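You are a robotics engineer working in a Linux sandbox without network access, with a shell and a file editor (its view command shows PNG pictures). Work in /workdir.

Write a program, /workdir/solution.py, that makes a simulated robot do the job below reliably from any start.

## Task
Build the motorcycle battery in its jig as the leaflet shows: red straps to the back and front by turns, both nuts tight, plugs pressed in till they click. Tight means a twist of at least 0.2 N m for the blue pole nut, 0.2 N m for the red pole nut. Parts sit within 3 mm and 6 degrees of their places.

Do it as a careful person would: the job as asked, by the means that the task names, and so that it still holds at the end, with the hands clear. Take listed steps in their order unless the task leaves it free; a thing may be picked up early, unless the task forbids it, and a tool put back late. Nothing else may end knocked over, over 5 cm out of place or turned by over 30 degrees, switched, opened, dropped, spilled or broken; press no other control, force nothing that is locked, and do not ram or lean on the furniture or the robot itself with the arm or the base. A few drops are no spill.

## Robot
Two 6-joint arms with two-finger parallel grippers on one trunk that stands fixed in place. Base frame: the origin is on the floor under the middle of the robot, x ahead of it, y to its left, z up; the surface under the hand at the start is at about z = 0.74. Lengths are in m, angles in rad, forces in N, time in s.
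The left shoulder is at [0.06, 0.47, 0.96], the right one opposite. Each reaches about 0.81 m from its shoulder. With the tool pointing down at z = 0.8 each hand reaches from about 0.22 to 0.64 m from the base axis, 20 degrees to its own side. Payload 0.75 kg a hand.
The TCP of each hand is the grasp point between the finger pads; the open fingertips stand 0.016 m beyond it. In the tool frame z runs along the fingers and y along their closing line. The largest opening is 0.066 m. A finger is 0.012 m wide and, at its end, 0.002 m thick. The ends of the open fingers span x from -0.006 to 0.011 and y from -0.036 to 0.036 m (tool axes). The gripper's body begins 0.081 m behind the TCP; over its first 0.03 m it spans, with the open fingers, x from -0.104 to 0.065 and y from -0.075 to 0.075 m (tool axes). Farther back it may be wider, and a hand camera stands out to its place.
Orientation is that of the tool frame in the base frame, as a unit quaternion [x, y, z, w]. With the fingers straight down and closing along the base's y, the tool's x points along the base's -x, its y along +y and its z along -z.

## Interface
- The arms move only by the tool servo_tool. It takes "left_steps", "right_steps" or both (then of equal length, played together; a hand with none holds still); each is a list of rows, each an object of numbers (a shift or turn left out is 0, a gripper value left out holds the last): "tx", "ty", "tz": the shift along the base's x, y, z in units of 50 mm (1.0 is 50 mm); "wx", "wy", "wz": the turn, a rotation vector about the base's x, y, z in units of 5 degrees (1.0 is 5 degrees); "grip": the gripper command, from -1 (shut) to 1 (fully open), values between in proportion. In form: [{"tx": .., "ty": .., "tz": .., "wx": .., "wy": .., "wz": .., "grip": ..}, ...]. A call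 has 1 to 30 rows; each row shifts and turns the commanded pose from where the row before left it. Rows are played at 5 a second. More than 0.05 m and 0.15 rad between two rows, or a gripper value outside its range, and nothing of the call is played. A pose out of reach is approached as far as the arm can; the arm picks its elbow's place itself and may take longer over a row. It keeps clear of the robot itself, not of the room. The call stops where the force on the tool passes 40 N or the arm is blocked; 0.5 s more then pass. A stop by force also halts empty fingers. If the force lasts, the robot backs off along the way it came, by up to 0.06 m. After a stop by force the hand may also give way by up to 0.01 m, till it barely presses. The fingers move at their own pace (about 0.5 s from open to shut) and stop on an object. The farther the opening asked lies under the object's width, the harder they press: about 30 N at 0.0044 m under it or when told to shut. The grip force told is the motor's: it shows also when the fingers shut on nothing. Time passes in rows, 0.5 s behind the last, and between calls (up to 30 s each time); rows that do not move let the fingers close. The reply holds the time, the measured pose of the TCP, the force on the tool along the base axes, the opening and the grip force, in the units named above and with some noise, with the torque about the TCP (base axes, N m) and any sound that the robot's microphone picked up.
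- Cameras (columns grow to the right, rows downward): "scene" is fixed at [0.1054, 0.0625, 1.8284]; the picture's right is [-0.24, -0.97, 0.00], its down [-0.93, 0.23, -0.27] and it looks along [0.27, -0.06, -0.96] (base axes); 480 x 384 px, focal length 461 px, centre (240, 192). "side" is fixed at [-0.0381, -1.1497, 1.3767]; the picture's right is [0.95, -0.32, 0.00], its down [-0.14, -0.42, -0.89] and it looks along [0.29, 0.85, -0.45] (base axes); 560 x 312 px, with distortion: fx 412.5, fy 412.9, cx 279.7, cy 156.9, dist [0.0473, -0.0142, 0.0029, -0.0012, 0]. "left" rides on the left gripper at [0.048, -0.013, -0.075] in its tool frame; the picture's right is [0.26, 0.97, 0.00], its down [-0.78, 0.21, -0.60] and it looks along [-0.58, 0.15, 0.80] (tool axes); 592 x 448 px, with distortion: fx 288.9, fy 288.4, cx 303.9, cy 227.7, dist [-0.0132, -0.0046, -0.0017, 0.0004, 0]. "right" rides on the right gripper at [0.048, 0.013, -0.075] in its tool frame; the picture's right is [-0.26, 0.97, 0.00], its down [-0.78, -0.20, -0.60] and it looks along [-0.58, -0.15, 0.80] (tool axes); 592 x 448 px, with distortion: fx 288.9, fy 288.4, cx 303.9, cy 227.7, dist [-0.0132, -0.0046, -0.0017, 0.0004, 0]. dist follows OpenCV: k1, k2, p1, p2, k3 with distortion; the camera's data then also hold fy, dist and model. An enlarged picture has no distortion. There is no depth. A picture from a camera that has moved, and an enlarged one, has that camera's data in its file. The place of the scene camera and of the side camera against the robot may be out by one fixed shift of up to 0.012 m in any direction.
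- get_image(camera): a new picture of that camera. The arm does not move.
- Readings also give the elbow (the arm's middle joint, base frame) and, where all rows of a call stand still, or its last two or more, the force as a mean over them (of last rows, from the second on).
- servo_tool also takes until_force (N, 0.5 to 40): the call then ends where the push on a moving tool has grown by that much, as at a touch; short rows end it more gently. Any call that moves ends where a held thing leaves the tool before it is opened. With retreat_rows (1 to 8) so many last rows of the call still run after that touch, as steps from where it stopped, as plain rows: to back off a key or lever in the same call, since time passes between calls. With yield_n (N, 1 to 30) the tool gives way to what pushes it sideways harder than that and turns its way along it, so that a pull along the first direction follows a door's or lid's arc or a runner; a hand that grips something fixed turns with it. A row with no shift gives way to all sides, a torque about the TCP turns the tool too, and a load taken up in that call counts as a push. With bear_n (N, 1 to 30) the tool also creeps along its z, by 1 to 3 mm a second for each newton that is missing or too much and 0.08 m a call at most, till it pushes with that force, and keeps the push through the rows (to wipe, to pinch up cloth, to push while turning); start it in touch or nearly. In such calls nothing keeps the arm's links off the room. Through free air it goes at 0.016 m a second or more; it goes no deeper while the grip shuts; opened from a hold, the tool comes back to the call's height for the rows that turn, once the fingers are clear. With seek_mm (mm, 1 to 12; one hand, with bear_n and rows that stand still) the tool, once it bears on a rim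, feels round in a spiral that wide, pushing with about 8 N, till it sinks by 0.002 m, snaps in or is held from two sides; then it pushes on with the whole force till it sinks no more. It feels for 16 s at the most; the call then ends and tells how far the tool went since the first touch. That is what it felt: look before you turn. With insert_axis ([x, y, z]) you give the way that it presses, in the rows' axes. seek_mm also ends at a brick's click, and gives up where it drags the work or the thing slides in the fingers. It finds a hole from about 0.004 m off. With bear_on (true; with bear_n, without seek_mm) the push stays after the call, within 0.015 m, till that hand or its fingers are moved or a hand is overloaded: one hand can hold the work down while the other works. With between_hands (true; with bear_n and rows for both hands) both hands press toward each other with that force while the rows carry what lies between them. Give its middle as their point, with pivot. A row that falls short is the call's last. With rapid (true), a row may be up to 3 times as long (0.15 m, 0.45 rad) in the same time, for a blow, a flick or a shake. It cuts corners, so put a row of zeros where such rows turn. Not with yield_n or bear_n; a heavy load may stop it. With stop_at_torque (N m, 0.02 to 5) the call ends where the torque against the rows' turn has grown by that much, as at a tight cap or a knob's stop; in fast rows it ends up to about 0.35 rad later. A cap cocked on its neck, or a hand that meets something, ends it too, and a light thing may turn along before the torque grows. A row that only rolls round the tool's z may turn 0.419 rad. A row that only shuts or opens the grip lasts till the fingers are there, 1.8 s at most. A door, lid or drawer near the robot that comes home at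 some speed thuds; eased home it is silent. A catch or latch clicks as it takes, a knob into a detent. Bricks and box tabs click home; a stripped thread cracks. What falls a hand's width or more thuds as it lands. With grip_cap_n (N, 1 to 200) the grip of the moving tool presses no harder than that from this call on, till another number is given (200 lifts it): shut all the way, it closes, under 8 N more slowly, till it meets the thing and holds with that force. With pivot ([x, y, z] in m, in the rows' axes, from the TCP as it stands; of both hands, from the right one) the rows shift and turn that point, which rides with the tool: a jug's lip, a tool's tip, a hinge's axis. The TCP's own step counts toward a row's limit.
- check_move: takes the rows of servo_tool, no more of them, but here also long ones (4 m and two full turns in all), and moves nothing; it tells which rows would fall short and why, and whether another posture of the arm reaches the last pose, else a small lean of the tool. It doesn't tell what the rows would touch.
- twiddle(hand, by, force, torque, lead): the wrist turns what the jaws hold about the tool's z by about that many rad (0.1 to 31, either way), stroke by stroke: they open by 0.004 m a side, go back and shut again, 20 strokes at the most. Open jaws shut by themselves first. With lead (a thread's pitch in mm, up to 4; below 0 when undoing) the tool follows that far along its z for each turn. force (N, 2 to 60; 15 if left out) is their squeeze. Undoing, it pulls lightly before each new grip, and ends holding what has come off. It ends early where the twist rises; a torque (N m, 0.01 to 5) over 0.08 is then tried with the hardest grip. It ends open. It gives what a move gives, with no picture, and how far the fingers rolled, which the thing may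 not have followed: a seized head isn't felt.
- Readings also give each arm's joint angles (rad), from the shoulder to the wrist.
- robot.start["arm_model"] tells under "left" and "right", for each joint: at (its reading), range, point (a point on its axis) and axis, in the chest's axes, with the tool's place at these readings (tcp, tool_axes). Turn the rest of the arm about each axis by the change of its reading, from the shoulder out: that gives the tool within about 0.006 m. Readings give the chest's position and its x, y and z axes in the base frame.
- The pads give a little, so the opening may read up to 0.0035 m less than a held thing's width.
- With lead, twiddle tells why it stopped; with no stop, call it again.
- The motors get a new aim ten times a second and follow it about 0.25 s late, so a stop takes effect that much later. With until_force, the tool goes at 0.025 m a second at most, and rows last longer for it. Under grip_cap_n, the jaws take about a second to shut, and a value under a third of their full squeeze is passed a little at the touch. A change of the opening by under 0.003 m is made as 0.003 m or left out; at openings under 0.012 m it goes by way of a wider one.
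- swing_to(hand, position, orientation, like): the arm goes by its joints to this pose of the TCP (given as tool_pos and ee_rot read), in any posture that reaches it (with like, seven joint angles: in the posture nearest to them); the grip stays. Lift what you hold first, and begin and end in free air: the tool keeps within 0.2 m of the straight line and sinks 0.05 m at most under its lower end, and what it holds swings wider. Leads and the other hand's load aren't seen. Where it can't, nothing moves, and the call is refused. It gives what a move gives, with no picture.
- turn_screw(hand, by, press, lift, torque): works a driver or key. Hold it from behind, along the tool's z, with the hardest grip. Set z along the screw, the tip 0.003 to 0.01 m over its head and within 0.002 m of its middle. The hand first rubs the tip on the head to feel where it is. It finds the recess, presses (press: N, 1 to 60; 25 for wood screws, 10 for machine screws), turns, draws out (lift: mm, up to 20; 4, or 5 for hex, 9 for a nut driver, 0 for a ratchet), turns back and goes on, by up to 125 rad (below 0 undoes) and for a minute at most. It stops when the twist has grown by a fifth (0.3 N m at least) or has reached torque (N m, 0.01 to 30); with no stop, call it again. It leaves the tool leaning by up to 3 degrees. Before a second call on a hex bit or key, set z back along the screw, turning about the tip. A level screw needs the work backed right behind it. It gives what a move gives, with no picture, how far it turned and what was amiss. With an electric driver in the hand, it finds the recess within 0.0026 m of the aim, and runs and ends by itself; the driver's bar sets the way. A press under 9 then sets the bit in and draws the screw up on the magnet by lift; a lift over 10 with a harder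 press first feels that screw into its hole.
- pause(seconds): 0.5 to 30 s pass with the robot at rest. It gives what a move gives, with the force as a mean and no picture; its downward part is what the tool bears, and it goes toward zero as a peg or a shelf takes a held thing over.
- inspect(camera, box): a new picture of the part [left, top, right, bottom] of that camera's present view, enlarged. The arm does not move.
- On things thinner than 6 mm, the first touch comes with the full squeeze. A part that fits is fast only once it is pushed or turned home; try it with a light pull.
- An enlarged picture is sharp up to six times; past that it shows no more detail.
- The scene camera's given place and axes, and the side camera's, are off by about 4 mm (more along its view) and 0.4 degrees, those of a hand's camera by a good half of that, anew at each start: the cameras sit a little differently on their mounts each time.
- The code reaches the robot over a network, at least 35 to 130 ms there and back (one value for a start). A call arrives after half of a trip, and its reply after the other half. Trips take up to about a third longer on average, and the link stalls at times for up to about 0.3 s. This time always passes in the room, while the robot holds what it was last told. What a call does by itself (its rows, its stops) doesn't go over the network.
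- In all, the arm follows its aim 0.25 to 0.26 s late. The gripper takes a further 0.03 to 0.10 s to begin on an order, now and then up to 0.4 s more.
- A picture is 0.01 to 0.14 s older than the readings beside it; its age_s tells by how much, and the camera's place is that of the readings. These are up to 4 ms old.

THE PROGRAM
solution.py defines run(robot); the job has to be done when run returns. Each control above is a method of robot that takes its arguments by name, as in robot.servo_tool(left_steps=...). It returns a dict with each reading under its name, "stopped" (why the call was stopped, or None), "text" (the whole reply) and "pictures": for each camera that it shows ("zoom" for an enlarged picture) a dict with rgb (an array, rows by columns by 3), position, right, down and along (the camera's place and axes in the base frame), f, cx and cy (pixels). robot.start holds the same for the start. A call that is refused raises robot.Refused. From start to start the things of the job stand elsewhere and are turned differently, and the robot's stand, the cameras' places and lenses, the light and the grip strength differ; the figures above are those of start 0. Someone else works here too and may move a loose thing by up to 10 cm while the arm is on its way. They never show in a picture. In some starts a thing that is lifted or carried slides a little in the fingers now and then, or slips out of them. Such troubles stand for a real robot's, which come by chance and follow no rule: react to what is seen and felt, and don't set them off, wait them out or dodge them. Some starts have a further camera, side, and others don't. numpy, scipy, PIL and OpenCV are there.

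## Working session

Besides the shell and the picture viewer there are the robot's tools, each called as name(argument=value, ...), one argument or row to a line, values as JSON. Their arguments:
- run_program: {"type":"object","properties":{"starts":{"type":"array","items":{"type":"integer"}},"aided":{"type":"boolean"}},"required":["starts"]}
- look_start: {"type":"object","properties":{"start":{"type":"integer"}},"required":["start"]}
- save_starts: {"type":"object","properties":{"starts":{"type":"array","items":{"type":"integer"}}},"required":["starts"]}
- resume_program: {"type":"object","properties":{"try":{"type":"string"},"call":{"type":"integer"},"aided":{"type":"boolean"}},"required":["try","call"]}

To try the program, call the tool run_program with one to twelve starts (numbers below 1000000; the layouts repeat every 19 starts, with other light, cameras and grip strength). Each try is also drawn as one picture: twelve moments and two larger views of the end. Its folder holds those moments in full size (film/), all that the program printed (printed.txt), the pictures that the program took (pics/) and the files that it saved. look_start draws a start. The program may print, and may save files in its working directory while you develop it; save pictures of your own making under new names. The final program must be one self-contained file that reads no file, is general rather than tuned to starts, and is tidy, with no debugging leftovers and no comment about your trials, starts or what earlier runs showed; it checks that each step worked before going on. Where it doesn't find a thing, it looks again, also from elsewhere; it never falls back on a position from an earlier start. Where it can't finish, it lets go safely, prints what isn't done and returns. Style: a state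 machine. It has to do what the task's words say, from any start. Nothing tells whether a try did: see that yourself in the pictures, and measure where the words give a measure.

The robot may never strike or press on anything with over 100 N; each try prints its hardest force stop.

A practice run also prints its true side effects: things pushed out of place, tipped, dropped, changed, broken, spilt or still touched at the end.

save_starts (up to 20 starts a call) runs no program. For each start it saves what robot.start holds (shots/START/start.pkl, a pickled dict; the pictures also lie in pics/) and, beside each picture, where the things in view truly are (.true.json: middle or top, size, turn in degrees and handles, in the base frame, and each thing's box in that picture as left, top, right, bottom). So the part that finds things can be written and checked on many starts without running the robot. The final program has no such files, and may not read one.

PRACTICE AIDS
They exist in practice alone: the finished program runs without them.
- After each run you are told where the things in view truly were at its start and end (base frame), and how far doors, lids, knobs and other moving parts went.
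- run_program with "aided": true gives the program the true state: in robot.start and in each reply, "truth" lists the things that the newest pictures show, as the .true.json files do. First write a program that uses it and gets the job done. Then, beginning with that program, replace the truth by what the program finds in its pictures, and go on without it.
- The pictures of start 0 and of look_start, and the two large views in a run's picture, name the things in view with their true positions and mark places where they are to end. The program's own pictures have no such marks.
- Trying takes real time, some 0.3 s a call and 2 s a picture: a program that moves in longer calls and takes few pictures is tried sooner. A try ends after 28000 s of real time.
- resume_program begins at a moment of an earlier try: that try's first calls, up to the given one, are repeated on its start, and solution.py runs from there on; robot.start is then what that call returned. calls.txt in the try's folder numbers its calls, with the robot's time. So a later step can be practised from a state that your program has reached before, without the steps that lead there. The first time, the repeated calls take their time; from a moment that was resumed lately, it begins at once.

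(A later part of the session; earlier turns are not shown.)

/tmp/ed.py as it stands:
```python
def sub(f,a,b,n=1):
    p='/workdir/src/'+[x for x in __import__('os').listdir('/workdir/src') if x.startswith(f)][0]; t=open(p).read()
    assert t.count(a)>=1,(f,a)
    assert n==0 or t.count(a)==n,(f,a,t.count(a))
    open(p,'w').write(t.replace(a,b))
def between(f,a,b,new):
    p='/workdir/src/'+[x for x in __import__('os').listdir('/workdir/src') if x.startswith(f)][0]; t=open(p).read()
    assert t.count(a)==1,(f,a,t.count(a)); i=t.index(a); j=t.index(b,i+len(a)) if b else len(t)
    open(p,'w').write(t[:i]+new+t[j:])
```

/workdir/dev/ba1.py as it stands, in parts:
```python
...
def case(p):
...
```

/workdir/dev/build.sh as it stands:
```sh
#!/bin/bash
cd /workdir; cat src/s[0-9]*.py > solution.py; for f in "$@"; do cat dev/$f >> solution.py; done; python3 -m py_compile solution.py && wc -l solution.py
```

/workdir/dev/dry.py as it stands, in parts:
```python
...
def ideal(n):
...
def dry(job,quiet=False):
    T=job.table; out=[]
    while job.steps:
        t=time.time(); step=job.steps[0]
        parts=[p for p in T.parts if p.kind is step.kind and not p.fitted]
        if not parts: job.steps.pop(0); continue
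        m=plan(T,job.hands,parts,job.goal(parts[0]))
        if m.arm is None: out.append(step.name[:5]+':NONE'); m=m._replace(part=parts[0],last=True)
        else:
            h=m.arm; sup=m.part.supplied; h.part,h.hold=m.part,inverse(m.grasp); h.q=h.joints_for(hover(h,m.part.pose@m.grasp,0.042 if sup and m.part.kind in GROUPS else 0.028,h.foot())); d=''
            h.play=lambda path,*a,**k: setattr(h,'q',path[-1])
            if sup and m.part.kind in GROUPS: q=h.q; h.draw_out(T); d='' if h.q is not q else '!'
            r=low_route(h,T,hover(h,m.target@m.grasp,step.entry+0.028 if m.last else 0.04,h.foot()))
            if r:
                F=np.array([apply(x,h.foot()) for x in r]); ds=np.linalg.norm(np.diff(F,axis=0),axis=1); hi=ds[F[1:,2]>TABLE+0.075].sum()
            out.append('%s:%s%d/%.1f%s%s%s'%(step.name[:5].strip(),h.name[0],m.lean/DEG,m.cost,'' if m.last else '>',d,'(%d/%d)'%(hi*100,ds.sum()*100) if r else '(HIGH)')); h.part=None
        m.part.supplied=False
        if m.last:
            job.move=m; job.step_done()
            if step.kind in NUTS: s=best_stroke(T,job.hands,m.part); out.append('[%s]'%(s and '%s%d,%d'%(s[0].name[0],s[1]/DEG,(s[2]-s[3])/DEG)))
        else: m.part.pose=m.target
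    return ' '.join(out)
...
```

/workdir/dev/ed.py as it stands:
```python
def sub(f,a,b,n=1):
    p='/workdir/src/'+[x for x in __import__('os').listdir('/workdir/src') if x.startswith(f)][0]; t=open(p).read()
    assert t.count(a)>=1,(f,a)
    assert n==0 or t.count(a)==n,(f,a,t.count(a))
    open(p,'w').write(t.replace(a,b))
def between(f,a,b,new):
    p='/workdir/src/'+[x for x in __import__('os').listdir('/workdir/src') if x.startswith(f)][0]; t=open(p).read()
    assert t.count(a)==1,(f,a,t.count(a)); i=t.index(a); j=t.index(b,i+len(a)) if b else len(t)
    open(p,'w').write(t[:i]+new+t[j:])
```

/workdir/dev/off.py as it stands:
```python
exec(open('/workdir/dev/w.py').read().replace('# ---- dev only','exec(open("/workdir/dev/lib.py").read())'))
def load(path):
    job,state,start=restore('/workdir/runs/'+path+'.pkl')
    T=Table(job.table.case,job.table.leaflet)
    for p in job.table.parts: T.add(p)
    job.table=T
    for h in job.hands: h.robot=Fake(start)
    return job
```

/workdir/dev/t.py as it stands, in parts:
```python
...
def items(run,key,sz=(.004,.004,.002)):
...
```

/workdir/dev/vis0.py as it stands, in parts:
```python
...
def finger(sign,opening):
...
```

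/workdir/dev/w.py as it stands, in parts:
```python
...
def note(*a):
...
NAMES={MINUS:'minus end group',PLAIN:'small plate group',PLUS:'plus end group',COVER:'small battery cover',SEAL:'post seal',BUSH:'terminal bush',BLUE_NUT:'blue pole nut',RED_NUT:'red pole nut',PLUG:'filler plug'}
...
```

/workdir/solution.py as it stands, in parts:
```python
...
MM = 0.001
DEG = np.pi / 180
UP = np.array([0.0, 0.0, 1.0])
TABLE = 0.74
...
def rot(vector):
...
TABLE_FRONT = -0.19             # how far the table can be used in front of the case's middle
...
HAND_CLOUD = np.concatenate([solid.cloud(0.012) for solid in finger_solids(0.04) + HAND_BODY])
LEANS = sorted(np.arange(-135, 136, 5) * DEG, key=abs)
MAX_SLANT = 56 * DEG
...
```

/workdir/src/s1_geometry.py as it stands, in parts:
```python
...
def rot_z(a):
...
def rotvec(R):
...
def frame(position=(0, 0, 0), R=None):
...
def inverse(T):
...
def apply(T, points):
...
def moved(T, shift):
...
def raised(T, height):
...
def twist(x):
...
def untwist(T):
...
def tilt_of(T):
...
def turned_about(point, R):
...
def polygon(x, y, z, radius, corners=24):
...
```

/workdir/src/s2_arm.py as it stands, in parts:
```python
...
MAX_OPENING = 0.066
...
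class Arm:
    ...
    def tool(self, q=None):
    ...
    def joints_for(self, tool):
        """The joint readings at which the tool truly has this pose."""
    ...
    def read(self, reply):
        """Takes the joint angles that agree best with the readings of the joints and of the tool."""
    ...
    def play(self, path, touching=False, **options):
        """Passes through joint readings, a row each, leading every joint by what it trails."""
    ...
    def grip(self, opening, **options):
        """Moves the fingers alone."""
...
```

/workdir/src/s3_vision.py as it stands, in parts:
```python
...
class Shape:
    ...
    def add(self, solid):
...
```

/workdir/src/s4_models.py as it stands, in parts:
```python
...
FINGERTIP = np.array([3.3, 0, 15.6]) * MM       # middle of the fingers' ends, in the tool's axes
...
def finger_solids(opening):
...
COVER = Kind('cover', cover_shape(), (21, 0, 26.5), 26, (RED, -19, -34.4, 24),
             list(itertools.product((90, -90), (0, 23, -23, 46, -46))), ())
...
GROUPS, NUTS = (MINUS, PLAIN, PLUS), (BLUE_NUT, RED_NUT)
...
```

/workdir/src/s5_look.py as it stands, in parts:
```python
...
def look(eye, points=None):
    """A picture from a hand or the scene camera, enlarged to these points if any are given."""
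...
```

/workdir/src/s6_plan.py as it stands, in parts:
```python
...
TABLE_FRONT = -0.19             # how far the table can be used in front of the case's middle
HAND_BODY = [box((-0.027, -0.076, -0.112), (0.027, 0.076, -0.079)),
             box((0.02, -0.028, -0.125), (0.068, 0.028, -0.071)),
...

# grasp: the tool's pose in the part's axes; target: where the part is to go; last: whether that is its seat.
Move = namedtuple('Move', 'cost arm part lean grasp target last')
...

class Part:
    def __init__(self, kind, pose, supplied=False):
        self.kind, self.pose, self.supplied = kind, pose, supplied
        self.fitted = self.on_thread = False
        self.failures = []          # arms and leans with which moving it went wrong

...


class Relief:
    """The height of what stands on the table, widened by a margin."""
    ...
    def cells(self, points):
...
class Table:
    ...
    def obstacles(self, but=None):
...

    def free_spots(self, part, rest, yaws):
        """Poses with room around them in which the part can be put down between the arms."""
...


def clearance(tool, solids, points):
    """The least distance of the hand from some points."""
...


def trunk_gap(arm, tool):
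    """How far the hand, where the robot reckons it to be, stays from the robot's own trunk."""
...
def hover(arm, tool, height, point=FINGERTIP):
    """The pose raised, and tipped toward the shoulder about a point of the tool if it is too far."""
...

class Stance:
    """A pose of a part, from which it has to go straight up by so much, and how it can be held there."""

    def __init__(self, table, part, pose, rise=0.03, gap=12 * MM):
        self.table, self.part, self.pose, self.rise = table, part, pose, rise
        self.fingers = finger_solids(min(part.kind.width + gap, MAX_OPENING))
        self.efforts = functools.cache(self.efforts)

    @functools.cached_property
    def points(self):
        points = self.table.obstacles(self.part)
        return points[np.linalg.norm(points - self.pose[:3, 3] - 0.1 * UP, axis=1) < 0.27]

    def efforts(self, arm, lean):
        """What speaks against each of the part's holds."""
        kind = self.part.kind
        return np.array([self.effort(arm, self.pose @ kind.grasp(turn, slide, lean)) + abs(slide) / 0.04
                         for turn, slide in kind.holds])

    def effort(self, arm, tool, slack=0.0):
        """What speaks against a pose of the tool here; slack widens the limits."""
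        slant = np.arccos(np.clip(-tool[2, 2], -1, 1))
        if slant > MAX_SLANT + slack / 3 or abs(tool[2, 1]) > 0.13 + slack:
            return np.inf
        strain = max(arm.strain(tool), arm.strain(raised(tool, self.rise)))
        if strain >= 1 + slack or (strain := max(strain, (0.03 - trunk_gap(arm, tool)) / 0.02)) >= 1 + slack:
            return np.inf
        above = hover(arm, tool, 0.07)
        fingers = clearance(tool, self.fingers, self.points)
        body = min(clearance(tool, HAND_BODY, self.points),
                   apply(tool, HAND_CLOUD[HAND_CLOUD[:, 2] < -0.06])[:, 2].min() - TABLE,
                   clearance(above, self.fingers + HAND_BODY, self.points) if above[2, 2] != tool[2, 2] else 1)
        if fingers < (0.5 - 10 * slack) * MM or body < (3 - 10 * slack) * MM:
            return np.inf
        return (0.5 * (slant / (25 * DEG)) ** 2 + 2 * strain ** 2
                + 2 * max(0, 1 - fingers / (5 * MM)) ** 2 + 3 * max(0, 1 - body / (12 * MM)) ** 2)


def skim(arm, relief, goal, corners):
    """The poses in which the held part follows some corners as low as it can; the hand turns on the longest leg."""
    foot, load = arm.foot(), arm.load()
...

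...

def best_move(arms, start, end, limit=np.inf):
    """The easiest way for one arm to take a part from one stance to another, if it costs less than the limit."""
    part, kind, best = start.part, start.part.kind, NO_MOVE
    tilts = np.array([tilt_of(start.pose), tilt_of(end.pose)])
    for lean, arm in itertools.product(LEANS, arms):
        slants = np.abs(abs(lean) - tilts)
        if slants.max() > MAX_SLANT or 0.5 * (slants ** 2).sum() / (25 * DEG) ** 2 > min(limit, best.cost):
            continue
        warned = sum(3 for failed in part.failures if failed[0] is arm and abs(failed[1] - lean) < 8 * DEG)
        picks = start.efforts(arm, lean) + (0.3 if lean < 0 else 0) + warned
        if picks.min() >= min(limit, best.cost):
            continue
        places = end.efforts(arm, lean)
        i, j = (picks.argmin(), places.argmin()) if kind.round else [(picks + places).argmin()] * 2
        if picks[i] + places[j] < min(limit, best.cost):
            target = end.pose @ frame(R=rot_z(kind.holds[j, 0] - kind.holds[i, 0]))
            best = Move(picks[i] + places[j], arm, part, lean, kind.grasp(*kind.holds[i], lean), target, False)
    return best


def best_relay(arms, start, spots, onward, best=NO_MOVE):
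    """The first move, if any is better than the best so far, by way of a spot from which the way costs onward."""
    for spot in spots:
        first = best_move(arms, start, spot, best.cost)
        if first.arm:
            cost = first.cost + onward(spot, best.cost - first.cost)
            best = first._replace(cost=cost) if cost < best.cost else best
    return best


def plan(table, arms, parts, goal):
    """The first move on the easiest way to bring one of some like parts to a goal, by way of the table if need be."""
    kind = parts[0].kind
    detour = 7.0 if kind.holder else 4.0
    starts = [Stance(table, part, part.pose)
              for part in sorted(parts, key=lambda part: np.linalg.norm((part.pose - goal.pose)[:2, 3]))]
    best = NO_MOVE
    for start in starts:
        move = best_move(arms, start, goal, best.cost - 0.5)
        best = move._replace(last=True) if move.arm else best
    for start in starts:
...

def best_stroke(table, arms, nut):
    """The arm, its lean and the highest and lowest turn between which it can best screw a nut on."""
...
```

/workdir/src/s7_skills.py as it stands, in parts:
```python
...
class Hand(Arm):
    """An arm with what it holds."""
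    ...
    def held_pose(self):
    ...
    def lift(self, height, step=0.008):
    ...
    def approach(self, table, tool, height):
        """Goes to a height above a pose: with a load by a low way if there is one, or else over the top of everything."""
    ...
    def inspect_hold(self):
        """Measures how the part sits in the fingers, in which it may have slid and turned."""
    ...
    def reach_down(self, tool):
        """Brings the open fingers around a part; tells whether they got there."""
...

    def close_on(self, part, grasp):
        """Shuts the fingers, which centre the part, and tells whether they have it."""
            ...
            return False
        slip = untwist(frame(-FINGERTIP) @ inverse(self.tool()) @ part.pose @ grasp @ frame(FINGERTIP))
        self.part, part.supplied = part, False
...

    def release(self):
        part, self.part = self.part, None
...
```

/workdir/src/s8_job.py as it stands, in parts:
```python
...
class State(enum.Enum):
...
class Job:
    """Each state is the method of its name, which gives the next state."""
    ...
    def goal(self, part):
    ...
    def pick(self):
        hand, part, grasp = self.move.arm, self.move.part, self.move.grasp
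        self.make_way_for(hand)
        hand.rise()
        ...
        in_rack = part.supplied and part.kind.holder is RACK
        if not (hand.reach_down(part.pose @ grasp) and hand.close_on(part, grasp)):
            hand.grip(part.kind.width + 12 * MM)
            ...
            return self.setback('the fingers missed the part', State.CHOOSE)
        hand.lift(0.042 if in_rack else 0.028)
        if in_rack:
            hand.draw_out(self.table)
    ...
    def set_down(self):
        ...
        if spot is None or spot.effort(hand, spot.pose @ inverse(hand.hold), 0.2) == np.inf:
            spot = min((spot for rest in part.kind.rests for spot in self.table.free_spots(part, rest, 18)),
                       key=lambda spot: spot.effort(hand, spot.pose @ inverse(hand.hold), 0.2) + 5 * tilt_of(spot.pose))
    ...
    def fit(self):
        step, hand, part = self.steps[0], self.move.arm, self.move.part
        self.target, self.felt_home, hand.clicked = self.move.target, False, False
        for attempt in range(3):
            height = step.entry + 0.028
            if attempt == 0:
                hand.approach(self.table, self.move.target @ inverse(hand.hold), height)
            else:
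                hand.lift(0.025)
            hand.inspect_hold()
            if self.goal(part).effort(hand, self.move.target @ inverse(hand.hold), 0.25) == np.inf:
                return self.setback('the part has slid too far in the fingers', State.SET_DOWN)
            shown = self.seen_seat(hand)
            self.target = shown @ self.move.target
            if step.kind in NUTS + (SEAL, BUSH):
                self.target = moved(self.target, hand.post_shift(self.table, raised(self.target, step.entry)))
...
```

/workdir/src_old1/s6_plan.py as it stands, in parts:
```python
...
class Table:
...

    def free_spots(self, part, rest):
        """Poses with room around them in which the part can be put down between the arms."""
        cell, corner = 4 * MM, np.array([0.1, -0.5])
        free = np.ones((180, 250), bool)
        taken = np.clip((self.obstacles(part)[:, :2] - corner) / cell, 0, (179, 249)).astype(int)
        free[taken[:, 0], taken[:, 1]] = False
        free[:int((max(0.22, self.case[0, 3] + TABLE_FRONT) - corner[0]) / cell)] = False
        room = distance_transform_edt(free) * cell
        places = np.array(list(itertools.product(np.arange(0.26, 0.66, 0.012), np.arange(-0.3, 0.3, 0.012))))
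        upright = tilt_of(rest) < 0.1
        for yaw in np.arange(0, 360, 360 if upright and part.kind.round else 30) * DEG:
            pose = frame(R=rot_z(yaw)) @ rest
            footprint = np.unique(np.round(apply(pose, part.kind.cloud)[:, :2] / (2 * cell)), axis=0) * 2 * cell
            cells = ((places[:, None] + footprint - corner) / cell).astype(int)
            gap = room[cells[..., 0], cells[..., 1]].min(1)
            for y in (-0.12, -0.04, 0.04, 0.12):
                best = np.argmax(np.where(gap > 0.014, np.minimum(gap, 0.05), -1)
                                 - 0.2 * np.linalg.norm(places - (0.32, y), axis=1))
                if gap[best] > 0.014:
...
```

```bash
cd /workdir; cat > /tmp/e.py <<'E'
exec(open('/workdir/dev/ed.py').read())
between('s6','# grasp: the tool','class Part','''# reach and grasp: the tool's pose in the part's axes as it takes the part and as it then holds it;
# target: where the part is to go; last: whether that is its seat.
Move = namedtuple('Move', 'cost arm part lean reach grasp target last')
NO_MOVE = Move(np.inf, None, None, None, None, None, None, False)


''')
between('s6','    def free_spots','def clearance','''    def free_spots(self, part, rest):
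        """Stances with room around them in which the part can be put down: between the arms, or before one."""
        relief = Relief(self.obstacles(part), 3 * MM)
        free = relief.heights == TABLE
        free[:int(max(0.22, self.case[0, 3] + TABLE_FRONT) / relief.CELL)] = False
        room = distance_transform_edt(free) * relief.CELL
        places = np.array(list(itertools.product(np.arange(0.26, 0.66, 0.012), np.arange(-0.36, 0.36, 0.012))))
        for yaw in [0] if part.kind.round and abs(rest[2, 2]) > 0.9 else np.arange(0, 360, 30) * DEG:
            pose = frame(R=rot_z(yaw)) @ rest
            footprint = np.unique(np.round(apply(pose, part.kind.cloud)[:, :2] / (8 * MM)), axis=0) * 8 * MM
            gap = room[relief.cells(places[:, None] + footprint)].min(1)
            merit = np.where(gap > 0.012, np.minimum(gap, 0.05), -1)
            for best in {np.argmax(merit - 0.25 * np.linalg.norm(places - wish, axis=1)) for wish in RELAY_PLACES}:
                if merit[best] > 0:
                    yield Stance(self, part, moved(pose, (*places[best], TABLE)))


''')
sub('s6','HAND_BODY = [','''RELAY_PLACES = [(0.32, -0.12), (0.32, -0.03), (0.32, 0.03), (0.32, 0.12), (0.52, -0.2), (0.5, 0.28)]
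HAND_BODY = [''')
between('s6','class Stance:','def skim','''class Stance:
    """A pose of a part, from which it has to go straight up by so much, and how it can be held there."""

    def __init__(self, table, part, pose, rise=0.03, gap=12 * MM):
        self.table, self.part, self.pose, self.rise = table, part, pose, rise
        self.fingers = finger_solids(min(part.kind.width + gap, MAX_OPENING))
        self.efforts = functools.cache(self.efforts)

    @functools.cached_property
    def points(self):
        points = self.table.obstacles(self.part)
        return points[np.linalg.norm(points - self.pose[:3, 3] - 0.1 * UP, axis=1) < 0.27]

    def efforts(self, arm, lean):
        """What speaks against each of the part's holds."""
        kind = self.part.kind
        if abs(abs(lean) - tilt_of(self.pose)) > MAX_SLANT or np.linalg.norm(self.pose[:3, 3] - arm.shoulder) > 0.9:
            return np.full(len(kind.holds), np.inf)
        return np.array([self.effort(arm, self.pose @ kind.grasp(turn, slide, lean)) + abs(slide) / 0.04
                         for turn, slide in kind.holds])

    def effort(self, arm, tool, slack=0.0):
        """What speaks against a pose of the tool here; slack widens the limits."""
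        slant = np.arccos(np.clip(-tool[2, 2], -1, 1))
        lowest = min(apply(tool, finger.points)[:, 2].min() for finger in self.fingers) - TABLE
        if slant > MAX_SLANT + slack / 3 or lowest < -(0.5 + 20 * slack) * MM:
            return np.inf
        if (strain := arm.strain(tool)) >= 1 + slack:
            return np.inf
        strain = max(strain, arm.strain(raised(tool, self.rise)), (0.03 - trunk_gap(arm, tool)) / 0.02)
        if strain >= 1 + slack:
            return np.inf
        above = hover(arm, tool, 0.07)
        fingers = clearance(tool, self.fingers, self.points)
        body = min(clearance(tool, HAND_BODY, self.points),
                   apply(tool, HAND_CLOUD[HAND_CLOUD[:, 2] < -0.06])[:, 2].min() - TABLE,
                   clearance(above, self.fingers + HAND_BODY, self.points) if above[2, 2] != tool[2, 2] else 1)
        if fingers < (0.5 - 10 * slack) * MM or body < (3 - 10 * slack) * MM:
            return np.inf
        return (0.5 * (slant / (25 * DEG)) ** 2 + (tool[2, 1] / 0.3) ** 2 + 2 * strain ** 2
                + 2 * max(0, 1 - fingers / (5 * MM)) ** 2 + 3 * max(0, 1 - body / (12 * MM)) ** 2)


''')
between('s6','def best_move(','def best_stroke','''def best_move(arms, start, end, limit=np.inf):
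    """The easiest way for one arm to take a part from one stance to another, if it costs less than the limit."""
    part, kind, best = start.part, start.part.kind, NO_MOVE._replace(cost=limit)
    tilts = np.array([tilt_of(start.pose), tilt_of(end.pose)])
    for lean, arm in itertools.product(LEANS, arms):
        slants = np.abs(abs(lean) - tilts)
        if slants.max() > MAX_SLANT or 0.5 * (slants ** 2).sum() / (25 * DEG) ** 2 > best.cost:
            continue
        warned = sum(3 for failed in part.failures if failed[0] is arm and abs(failed[1] - lean) < 8 * DEG)
        picks = start.efforts(arm, lean) + (0.3 if lean < 0 else 0) + warned
        if picks.min() >= best.cost:
            continue
        places = end.efforts(arm, lean)
        i, j = (picks.argmin(), places.argmin()) if kind.round else [(picks + places).argmin()] * 2
        if picks[i] + places[j] < best.cost:
            grasp = kind.grasp(*kind.holds[i], lean)
            target = end.pose @ frame(R=rot_z(kind.holds[j, 0] - kind.holds[i, 0]))
            best = Move(picks[i] + places[j], arm, part, lean, inverse(part.pose) @ start.pose @ grasp, grasp, target, False)
    return best if best.arm else NO_MOVE


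def askew(table, part):
    """Stances in which a small part is taken as if it were tipped a little, to keep the hand off its neighbours."""
    return [Stance(table, part, raised(turned_about(part.pose[:3, 3], rot(7 * DEG * axis)) @ part.pose, 2 * MM))
            for axis in polygon(0, 0, 0, 1, 6)]


def relay(arms, starts, spots, goal, best):
    """The first move of a way over spots on the table, if one is easier than the best move so far."""
    detour = 8.0 if goal.part.kind.holder else 4.0
    reached = [(0.0, start, None) for start in starts]
    while reached:
        cost, stance, first = reached.pop(min(range(len(reached)), key=lambda k: reached[k][0]))
        if cost >= best.cost:
            break
        if first and stance not in spots:
            continue
        spots = [spot for spot in spots if spot is not stance]
        move = best_move(arms, stance, goal, best.cost - cost)
        if move.arm:
            best = (first or move._replace(last=True))._replace(cost=cost + move.cost)
        for spot in spots if cost + detour < best.cost and cost < 4 * detour else ():
            move = best_move(arms, stance, spot, best.cost - cost - detour)
            if move.arm:
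                reached.append((cost + detour + move.cost, spot, first or move))
    return best


def plan(table, arms, parts, goal):
    """The first move on the easiest way to bring one of some like parts to a goal, by way of the table if need be."""
    kind, best = parts[0].kind, NO_MOVE
    starts = [Stance(table, part, part.pose)
              for part in sorted(parts, key=lambda part: np.linalg.norm((part.pose - goal.pose)[:2, 3]))]
    for start in starts:
        move = best_move(arms, start, goal, best.cost - 0.5)
        best = move._replace(last=True) if move.arm else best
    for start in starts:
        rests = [rest for rest in kind.rests if tilt_of(rest) < min(tilt_of(start.pose) + 0.3, 2)]
        spots = [spot for rest in rests for spot in table.free_spots(start.part, rest)] if best.cost > 4 else []
        best = relay(arms, [start], spots, goal, best)
        if best.arm is None and kind.round:
            best = relay(arms, askew(table, start.part), spots, goal, best)
        if best.arm:
            break
    return best


''')
sub('s8','''self.table.free_spots(part, rest, 18)''','''self.table.free_spots(part, rest)''')
sub('s8','''        hand, part, grasp = self.move.arm, self.move.part, self.move.grasp
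''','''        hand, part, reach = self.move.arm, self.move.part, self.move.reach
''')
sub('s8','part.pose @ grasp','part.pose @ reach',0)
sub('s8','hand.close_on(part, grasp)','hand.close_on(part, self.move.grasp)')
E
python3 /tmp/e.py; sed -i 's/m.part.pose@m.grasp,0.042/m.part.pose@m.reach,0.042/' dev/dry.py; (python3 dev/dry.py 4 8 15 > /tmp/o1 2>&1 &  python3 dev/dry.py 14 16 17 > /tmp/o2 2>&1; wait); cat /tmp/o1 /tmp/o2 | sed 's/([0-9/]*)//g; s/plate:\|plug://g'
```

```text
4 (0.44, 0.15) minus:l0/0.2 l0/0.2 l0/0.2 l0/0.2 l0/0.2 plus:l5/0.3 cover:l29/2.0 seal:l0/0.8 seal:l-25/5.2 bush:l10/0.7 bush:l-25/3.6 blue:l5/0.0 [l0,299] red n:l0/0.0 [l0,299] l35/2.9 l40/3.6 l45/4.4 l45/4.3 l45/5.3 l55/6.9 44s
8 (0.54, 0.1) minus:l20/1.4 l25/2.3 l-25/3.7 l20/1.8 l29/2.8 plus:l35/5.3 cover:NONE seal:l-14/1.3 seal:l25/1.6 bush:l-40/4.9 bush:r50/5.3 blue:l29/2.0 [l0,299] red n:l29/1.8 [l20,90] r5/10.2> l29/2.0 r5/9.9> l25/1.7 r5/9.5> l25/1.4 r5/9.3> l20/1.2 r5/9.1> l20/1.0 r5/9.3> l20/1.1 89s
15 (0.39, -0.1) minus:l20/1.2 l29/2.3 l-35/4.0 l25/1.7 l-35/3.1 plus:l0/8.2> plus:r0/0.2 cover:r-5/0.4 seal:r14/1.2 seal:r5/0.7 bush:r10/0.7 bush:r20/1.1 blue:r10/0.2 [r5,164] red n:r5/0.0 [r0,300] r14/0.9 r10/0.8 r10/0.5 r5/0.3 r0/0.3 r5/0.3 28s
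14 (0.49, 0.1) minus:l5/0.3 l14/0.7 l20/1.4 l10/0.5 l14/1.0 plus:l25/1.8 cover:r20/17.1> cover:l-45/12.0> cover:l14/0.6 seal:l5/0.7 seal:r40/4.0 bush:l14/0.7 bush:r40/3.8 blue:l10/0.2 [l0,299] red n:l20/0.8 [l10,149] r50/6.0 l55/8.6 r0/8.7> l14/0.6 r0/8.6> l14/0.5 r0/8.7> l14/0.6 r10/8.6> l5/0.3 91s
16 (0.49, 0) minus:l20/1.5 l29/2.6 l-35/4.1 l25/2.0 l29/3.3 plus:l5/11.6> plus:r35/3.6 cover:r35/8.9> cover:l35/2.7 seal:r45/4.7 seal:r25/1.5 bush:r45/4.3 bush:r40/4.1 blue:r45/3.7 [l0,299] red n:r25/1.0 [r25,90] r29/2.4 r29/3.9 r35/4.5 r45/5.6 r-45/6.8 r0/9.2> l20/1.1 79s
17 (0.44, 0.1) minus:l0/0.2 l0/0.2 l10/0.5 l0/0.2 l5/0.3 plus:l14/0.7 cover:r10/4.2> cover:l0/0.0 seal:l29/1.9 seal:l29/2.1 bush:l25/1.7 bush:l-35/5.1 blue:l20/0.6 [l0,299] red n:r35/2.1 [l0,299] r40/3.9 l50/5.3 l50/6.2 r5/8.3> l0/0.2 r5/8.3> l0/0.2 r5/8.3> l0/0.2 62s
```

```bash
cd /workdir; cat > /tmp/a.py <<'E'
__name__='x'; exec(open('/workdir/dev/dry.py').read())
job=ideal(8); T=job.table; p=[p for p in T.parts if p.kind is COVER][0]
T.parts=[q for q in T.parts if q.kind not in GROUPS]+[Part(s.kind,T.case@s.seat) for s in job.steps[:6]]; job.steps=job.steps[6:]
s=Stance(T,p,p.pose); g=job.goal(p)
def opts(s): return ' '.join('%s%d:%s'%(h.name[0],round(l/DEG),''.join('%d'%k for k in np.flatnonzero(s.efforts(h,l)<99))) for h in job.hands for l in sorted(LEANS) if s.efforts(h,l).min()<99)
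print('start',opts(s)); print('goal',opts(g))
for sp in T.free_spots(p,np.eye(4)):
    a,b=best_move(job.hands,s,sp),best_move(job.hands,sp,g)
    print(sp.pose[:2,3],round(np.degrees(np.arctan2(sp.pose[1,0],sp.pose[0,0]))),'%.1f %.1f'%(a.cost,b.cost))
E
python3 /tmp/a.py | cut -c1-400 | awk 'NR<3{print;next}{printf "%s; ",$0}'
```

```text
start r-50:0124 r-45:0123 r-40:0123 r-35:013 r-30:13 r-25:13 r-20:3 r20:8 r25:8 r30:68 r35:568 r40:568 r45:5678 r50:56789 r55:56789
goal l-55:234 l-50:234 l-45:0234 l-40:0234 l-35:01234 l-30:0123 l-25:013 l-20:013 l-15:13 l-10:3 l15:8 l20:68 l25:568 l30:5678 l35:56789 l40:56789 l45:5789 l50:5789 l55:789
[ 0.608 -0.084] 0 inf inf; [ 0.56  -0.072] 0 inf inf; [ 0.632 -0.156] 0 inf inf; [0.428 0.24 ] 0 inf 2.4; [0.428 0.276] 0 inf 2.4; [ 0.608 -0.12 ] 30 inf inf; [ 0.608 -0.096] 30 inf inf; [ 0.62  -0.144] 30 inf inf; [ 0.608 -0.12 ] 60 inf 9.0; [ 0.608 -0.096] 60 inf 8.8; [ 0.608 -0.084] 60 inf inf; [ 0.608 -0.096] 90 3.7 inf; [ 0.608 -0.06 ] 90 4.8 inf; [ 0.62  -0.072] 120 3.5 inf; [ 0.656 -0.048] 120 4.5 inf; [ 0.656 -0.144] 120 3.5 inf; [ 0.62  -0.084] 120 3.6 inf; [ 0.608 -0.096] 150 3.3 inf; [ 0.656 -0.084] 150 4.0 inf; [ 0.644 -0.108] 150 3.4 inf; [ 0.608 -0.084] 180 4.3 inf; [ 0.56  -0.072] 180 3.3 inf; [ 0.632 -0.156] 180 4.1 inf; [0.428 0.24 ] 180 inf 2.4; [0.428 0.276] 180 inf 2.4; [ 0.608 -0.12 ] -150 inf inf; [ 0.608 -0.108] -150 inf inf; [ 0.644 -0.096] -150 inf inf; [ 0.608 -0.132] -150 inf inf; [ 0.608 -0.12 ] -120 inf inf; [ 0.62  -0.096] -120 inf inf; [ 0.62  -0.084] -120 inf inf; [ 0.608 -0.096] -90 inf inf; [ 0.608 -0.06 ] -90 inf inf; [ 0.62  -0.072] -60 inf inf; [ 0.644 -0.12 ] -60 inf inf; [ 0.656 -0.048] -60 inf inf; [ 0.62  -0.084] -60 inf inf; [ 0.656 -0.084] -30 inf inf; [ 0.584 -0.084] -30 inf inf; [ 0.62  -0.096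] -30 inf inf; 
```

```bash
cd /workdir; cat > /tmp/e.py <<'E'
exec(open('/workdir/dev/ed.py').read())
between('s6','def plan(','def best_stroke','''def make_room(table, arms):
    """A move that takes a small part away from the place that both arms reach best."""
    def distance(thing):
        return np.linalg.norm(thing.pose[:2, 3] - (table.case[0, 3] + TABLE_FRONT + 0.08, 0))

    for part in sorted(table.parts, key=distance):
        if part.kind.round and not (part.fitted or part.supplied) and distance(part) < 0.11:
            start = Stance(table, part, part.pose)
            moves = [best_move(arms, start, spot) for spot in table.free_spots(part, np.eye(4)) if distance(spot) > 0.13]
            if any(move.arm for move in moves):
                return min(moves, key=lambda move: move.cost)
    return NO_MOVE


def plan(table, arms, parts, goal):
    """The first move on the easiest way to bring one of some like parts to a goal, by way of the table if need be."""
    kind, best = parts[0].kind, NO_MOVE
    starts = [Stance(table, part, part.pose)
              for part in sorted(parts, key=lambda part: np.linalg.norm((part.pose - goal.pose)[:2, 3]))]
    for start in starts:
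        move = best_move(arms, start, goal, best.cost - 0.5)
        best = move._replace(last=True) if move.arm else best
    for start in starts:
        rests = [rest for rest in kind.rests if tilt_of(rest) < min(tilt_of(start.pose) + 0.3, 2)]
        spots = [spot for rest in rests for spot in table.free_spots(start.part, rest)] if best.cost > 4 else []
        best = relay(arms, [start], spots, goal, best)
        if best.arm is None and kind.round:
            best = relay(arms, askew(table, start.part), spots, goal, best)
        if best.arm:
            return best
    return NO_MOVE if kind.round else make_room(table, arms)


''')
E
python3 /tmp/e.py; python3 dev/dry.py 8 | sed 's/([0-9/]*)//g; s/plate:\|plug://g'
```

```text
8 (0.54, 0.1) minus:l20/1.4 l25/2.3 l-25/3.7 l20/1.8 l29/2.8 plus:l35/5.3 cover:r14/0.4> cover:r40/13.8> cover:l5/6.5> cover:l29/2.4 seal:l-14/1.3 seal:r45/5.6 bush:l-40/4.9 bush:r50/5.3 blue:l29/2.0 [l0,299] red n:l29/1.8 [l20,90] r5/10.2> l29/2.0 r5/9.9> l25/1.7 r5/9.5> l25/1.4 r5/9.3> l20/1.2 r5/9.1> l20/1.0 r5/9.3> l20/1.1 107s
```

```bash
cd /workdir; cat > /tmp/e.py <<'E'
exec(open('/workdir/dev/ed.py').read())
between('s6','    def efforts(self','    def effort(self','''    def reach(self, turn, slide, lean):
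        """The tool's pose for a hold. A group that is not upright is taken at its tilt, as it then swings upright."""
        kind = self.part.kind
        tilt = np.arctan2(*self.pose[2, 1:3]) * np.sign(turn) if kind in GROUPS else 0
        return self.pose @ kind.grasp(turn, slide, lean - tilt)

    @property
    def tilt(self):
        return 0 if self.part.kind in GROUPS else tilt_of(self.pose)

    def efforts(self, arm, lean):
        """What speaks against each of the part's holds."""
        holds = self.part.kind.holds
        if abs(abs(lean) - self.tilt) > MAX_SLANT or np.linalg.norm(self.pose[:3, 3] - arm.shoulder) > 0.95:
            return np.full(len(holds), np.inf)
        return np.array([self.effort(arm, self.reach(turn, slide, lean)) + abs(slide) / 0.04 for turn, slide in holds])

''')
sub('s6','np.array([tilt_of(start.pose), tilt_of(end.pose)])','np.array([start.tilt, end.tilt])')
sub('s6','''            grasp = kind.grasp(*kind.holds[i], lean)
''','''            reach, grasp = inverse(part.pose) @ start.reach(*kind.holds[i], lean), kind.grasp(*kind.holds[i], lean)
''')
sub('s6','inverse(part.pose) @ start.pose @ grasp, grasp','reach, grasp')
sub('s6','min(tilt_of(start.pose) + 0.3, 2)','min(start.tilt + 0.3, 2)')
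between('s7','    def close_on','    def release','''    def close_on(self, part, grasp, squeeze):
        """Shuts the fingers, which centre the part, and tells whether they have it."""
        kind = part.kind
        self.grip(0, grip_cap_n=squeeze)
        if not kind.width - 7 * MM < self.opening < kind.width + 3 * MM:
            return False
        slip = untwist(frame(-FINGERTIP) @ inverse(self.tool()) @ part.pose @ grasp @ frame(FINGERTIP))
        self.part, part.supplied = part, False
        self.hold = frame(FINGERTIP) @ twist(slip * (1, 0, 1, 0, 1, 0)) @ frame(-FINGERTIP) @ inverse(grasp)
        return True

    def swing_up(self, grasp):
        """Raises a lightly held group over its foot, so that it swings upright between the fingers."""
        pose, tool = self.held_pose(), self.tool()
        spoke = apply(tool, FINGERTIP) - pose[:3, 3]
        swing = rotvec(Rotation.align_vectors([UP], [spoke])[0].as_matrix())
        path = [moved(tool, rot(t * swing) @ spoke - spoke + t * (TABLE - pose[2, 3]) * UP * (pose[2, 3] < TABLE + 0.012))
                for t in np.linspace(0.1, 1, 12)]
        self.play([self.joints_for(pose) for pose in path], touching=True)
        self.lift(0.012, 4 * MM)
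        self.grip(0, grip_cap_n=self.part.kind.squeeze)
        self.hold = inverse(grasp)
        self.inspect_hold()

''')
sub('s8','''        if not (hand.reach_down(part.pose @ reach) and hand.close_on(part, self.move.grasp)):''','''        swings = part.kind in GROUPS and tilt_of(part.pose) > 20 * DEG
        if not (hand.reach_down(part.pose @ reach) and hand.close_on(
                part, reach if part.kind in GROUPS else self.move.grasp, 6 if swings else part.kind.squeeze)):''')
sub('s8','''        hand.lift(0.042 if in_rack else 0.028)
''','''        if swings:
            hand.swing_up(self.move.grasp)
        hand.lift(0.042 if in_rack else 0.028)
''')
sub('s8','''        self.target, self.felt_home, hand.clicked = self.move.target, False, False
        for attempt in range(3):
            height = step.entry + 0.028
            if attempt == 0:
                hand.approach(self.table, self.move.target @ inverse(hand.hold), height)
            else:
                hand.lift(0.025)
            hand.inspect_hold()
            if self.goal(part).effort(hand, self.move.target @ inverse(hand.hold), 0.25) == np.inf:
''','''        self.target, self.felt_home, hand.clicked = self.move.target, False, False

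        def in_reach():
            return self.goal(part).effort(hand, self.move.target @ inverse(hand.hold), 0.25) < np.inf

        for attempt in range(3):
            if attempt:
                hand.lift(0.025)
            elif in_reach():
                hand.approach(self.table, self.move.target @ inverse(hand.hold), step.entry + 0.028)
            hand.inspect_hold()
            if not in_reach():
''')
E
python3 /tmp/e.py; cat >> dev/w.py <<'E'
INJECT=None; DICE=np.random.default_rng()
_close_on=Hand.close_on; _servo=Hand.servo
def _inj_close(s,part,*a):
    ok=_close_on(s,part,*a); s.budget=INJECT(JOB[0],part) if ok and INJECT else None
    return ok
def _inj_servo(s,rows,**k):
    if s.part is not None and getattr(s,'budget',None) is not None:
        for i,r in enumerate(rows):
            s.budget-=0.05*np.linalg.norm([r.get(a,0) for a in('tx','ty','tz')])
            if s.budget<0:
                s.budget=None; rows=[dict(r) for r in rows[:i+2]]; rows[i]['grip']=min(1,2*(s.opening+0.005)/MAX_OPENING-1)
                _servo(s,rows,**k); _servo(s,[{'grip':-1}]); s.lag=np.zeros(6)
                note('DROP',s.part.kind.name,np.round(s.held_pose()[:3,3]-JOB[0].table.case[:3,3],3)); print('drop',np.round(s.held_pose()[:3,3]-JOB[0].table.case[:3,3],3),end=' '); raise Lost
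    return _servo(s,rows,**k)
Hand.close_on=_inj_close; Hand.servo=_inj_servo
E
cat > dev/x31.py <<'E'

def INJECT(job,part):
    if getattr(job.steps[0],'name',0) in DONE: return None
    DONE.add(job.steps[0].name); return DICE.uniform(0.06,0.45)
DONE=set(); Job.SETBACKS=4
STOP=lambda job,state: job.steps and job.steps[0].kind is COVER
_missing=Job.missing
Job.missing=lambda s: Counter({k:n for k,n in _missing(s).items() if k in GROUPS or s.table.pockets is None})
E
dev/build.sh w.py x31.py; python3 -c "import solution"
```

```text
2149 solution.py
```

```bash
cd /workdir; cat >> dev/w.py <<'E'
_lost=Job.lost
def _logged_lost(job):
    hand,part=job.move.arm,job.move.part; r=_lost(job); p=part.pose[:3,3]
    v=look(job.scene,p*(1,1,0)+np.array([(-.16,-.16,.74),(.16,.16,.74),(-.16,.16,.74),(.16,-.16,.74)])); NPIC[0]+=1
    cv2.imwrite('f%03d.jpg'%NPIC[0],np.uint8(v.image*255)[...,::-1]); T=[t for t in LOG[0].last or [] if t['name']==NAMES[part.kind]]
    T=sorted(T,key=lambda t:(t['tilt']<3,np.linalg.norm((t['centre']-p)[:2])))[:1]
    text='lost f%d '%NPIC[0]+' '.join('%s tilt %s'%(np.round(t['centre']-job.table.case[:3,3],3),t['tilt']) for t in T); note(text); print(text,end=' ')
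    return r
Job.lost=_logged_lost
E
cat >> dev/x31.py <<'E'
_choose=Job.choose
def choose(job):
    if job.setbacks>job.SETBACKS: print('SKIP'); job.steps.pop(0); job.setbacks=0; return State.CHOOSE
    return _choose(job)
Job.choose=choose
_survey_poses=survey_poses
survey_poses=lambda arms,table,*a: itertools.islice(_survey_poses(arms,table,*a),14 if table.pockets is None else 4)
E
dev/build.sh w.py x31.py; python3 -c "import solution"
```

```text
2165 solution.py
```

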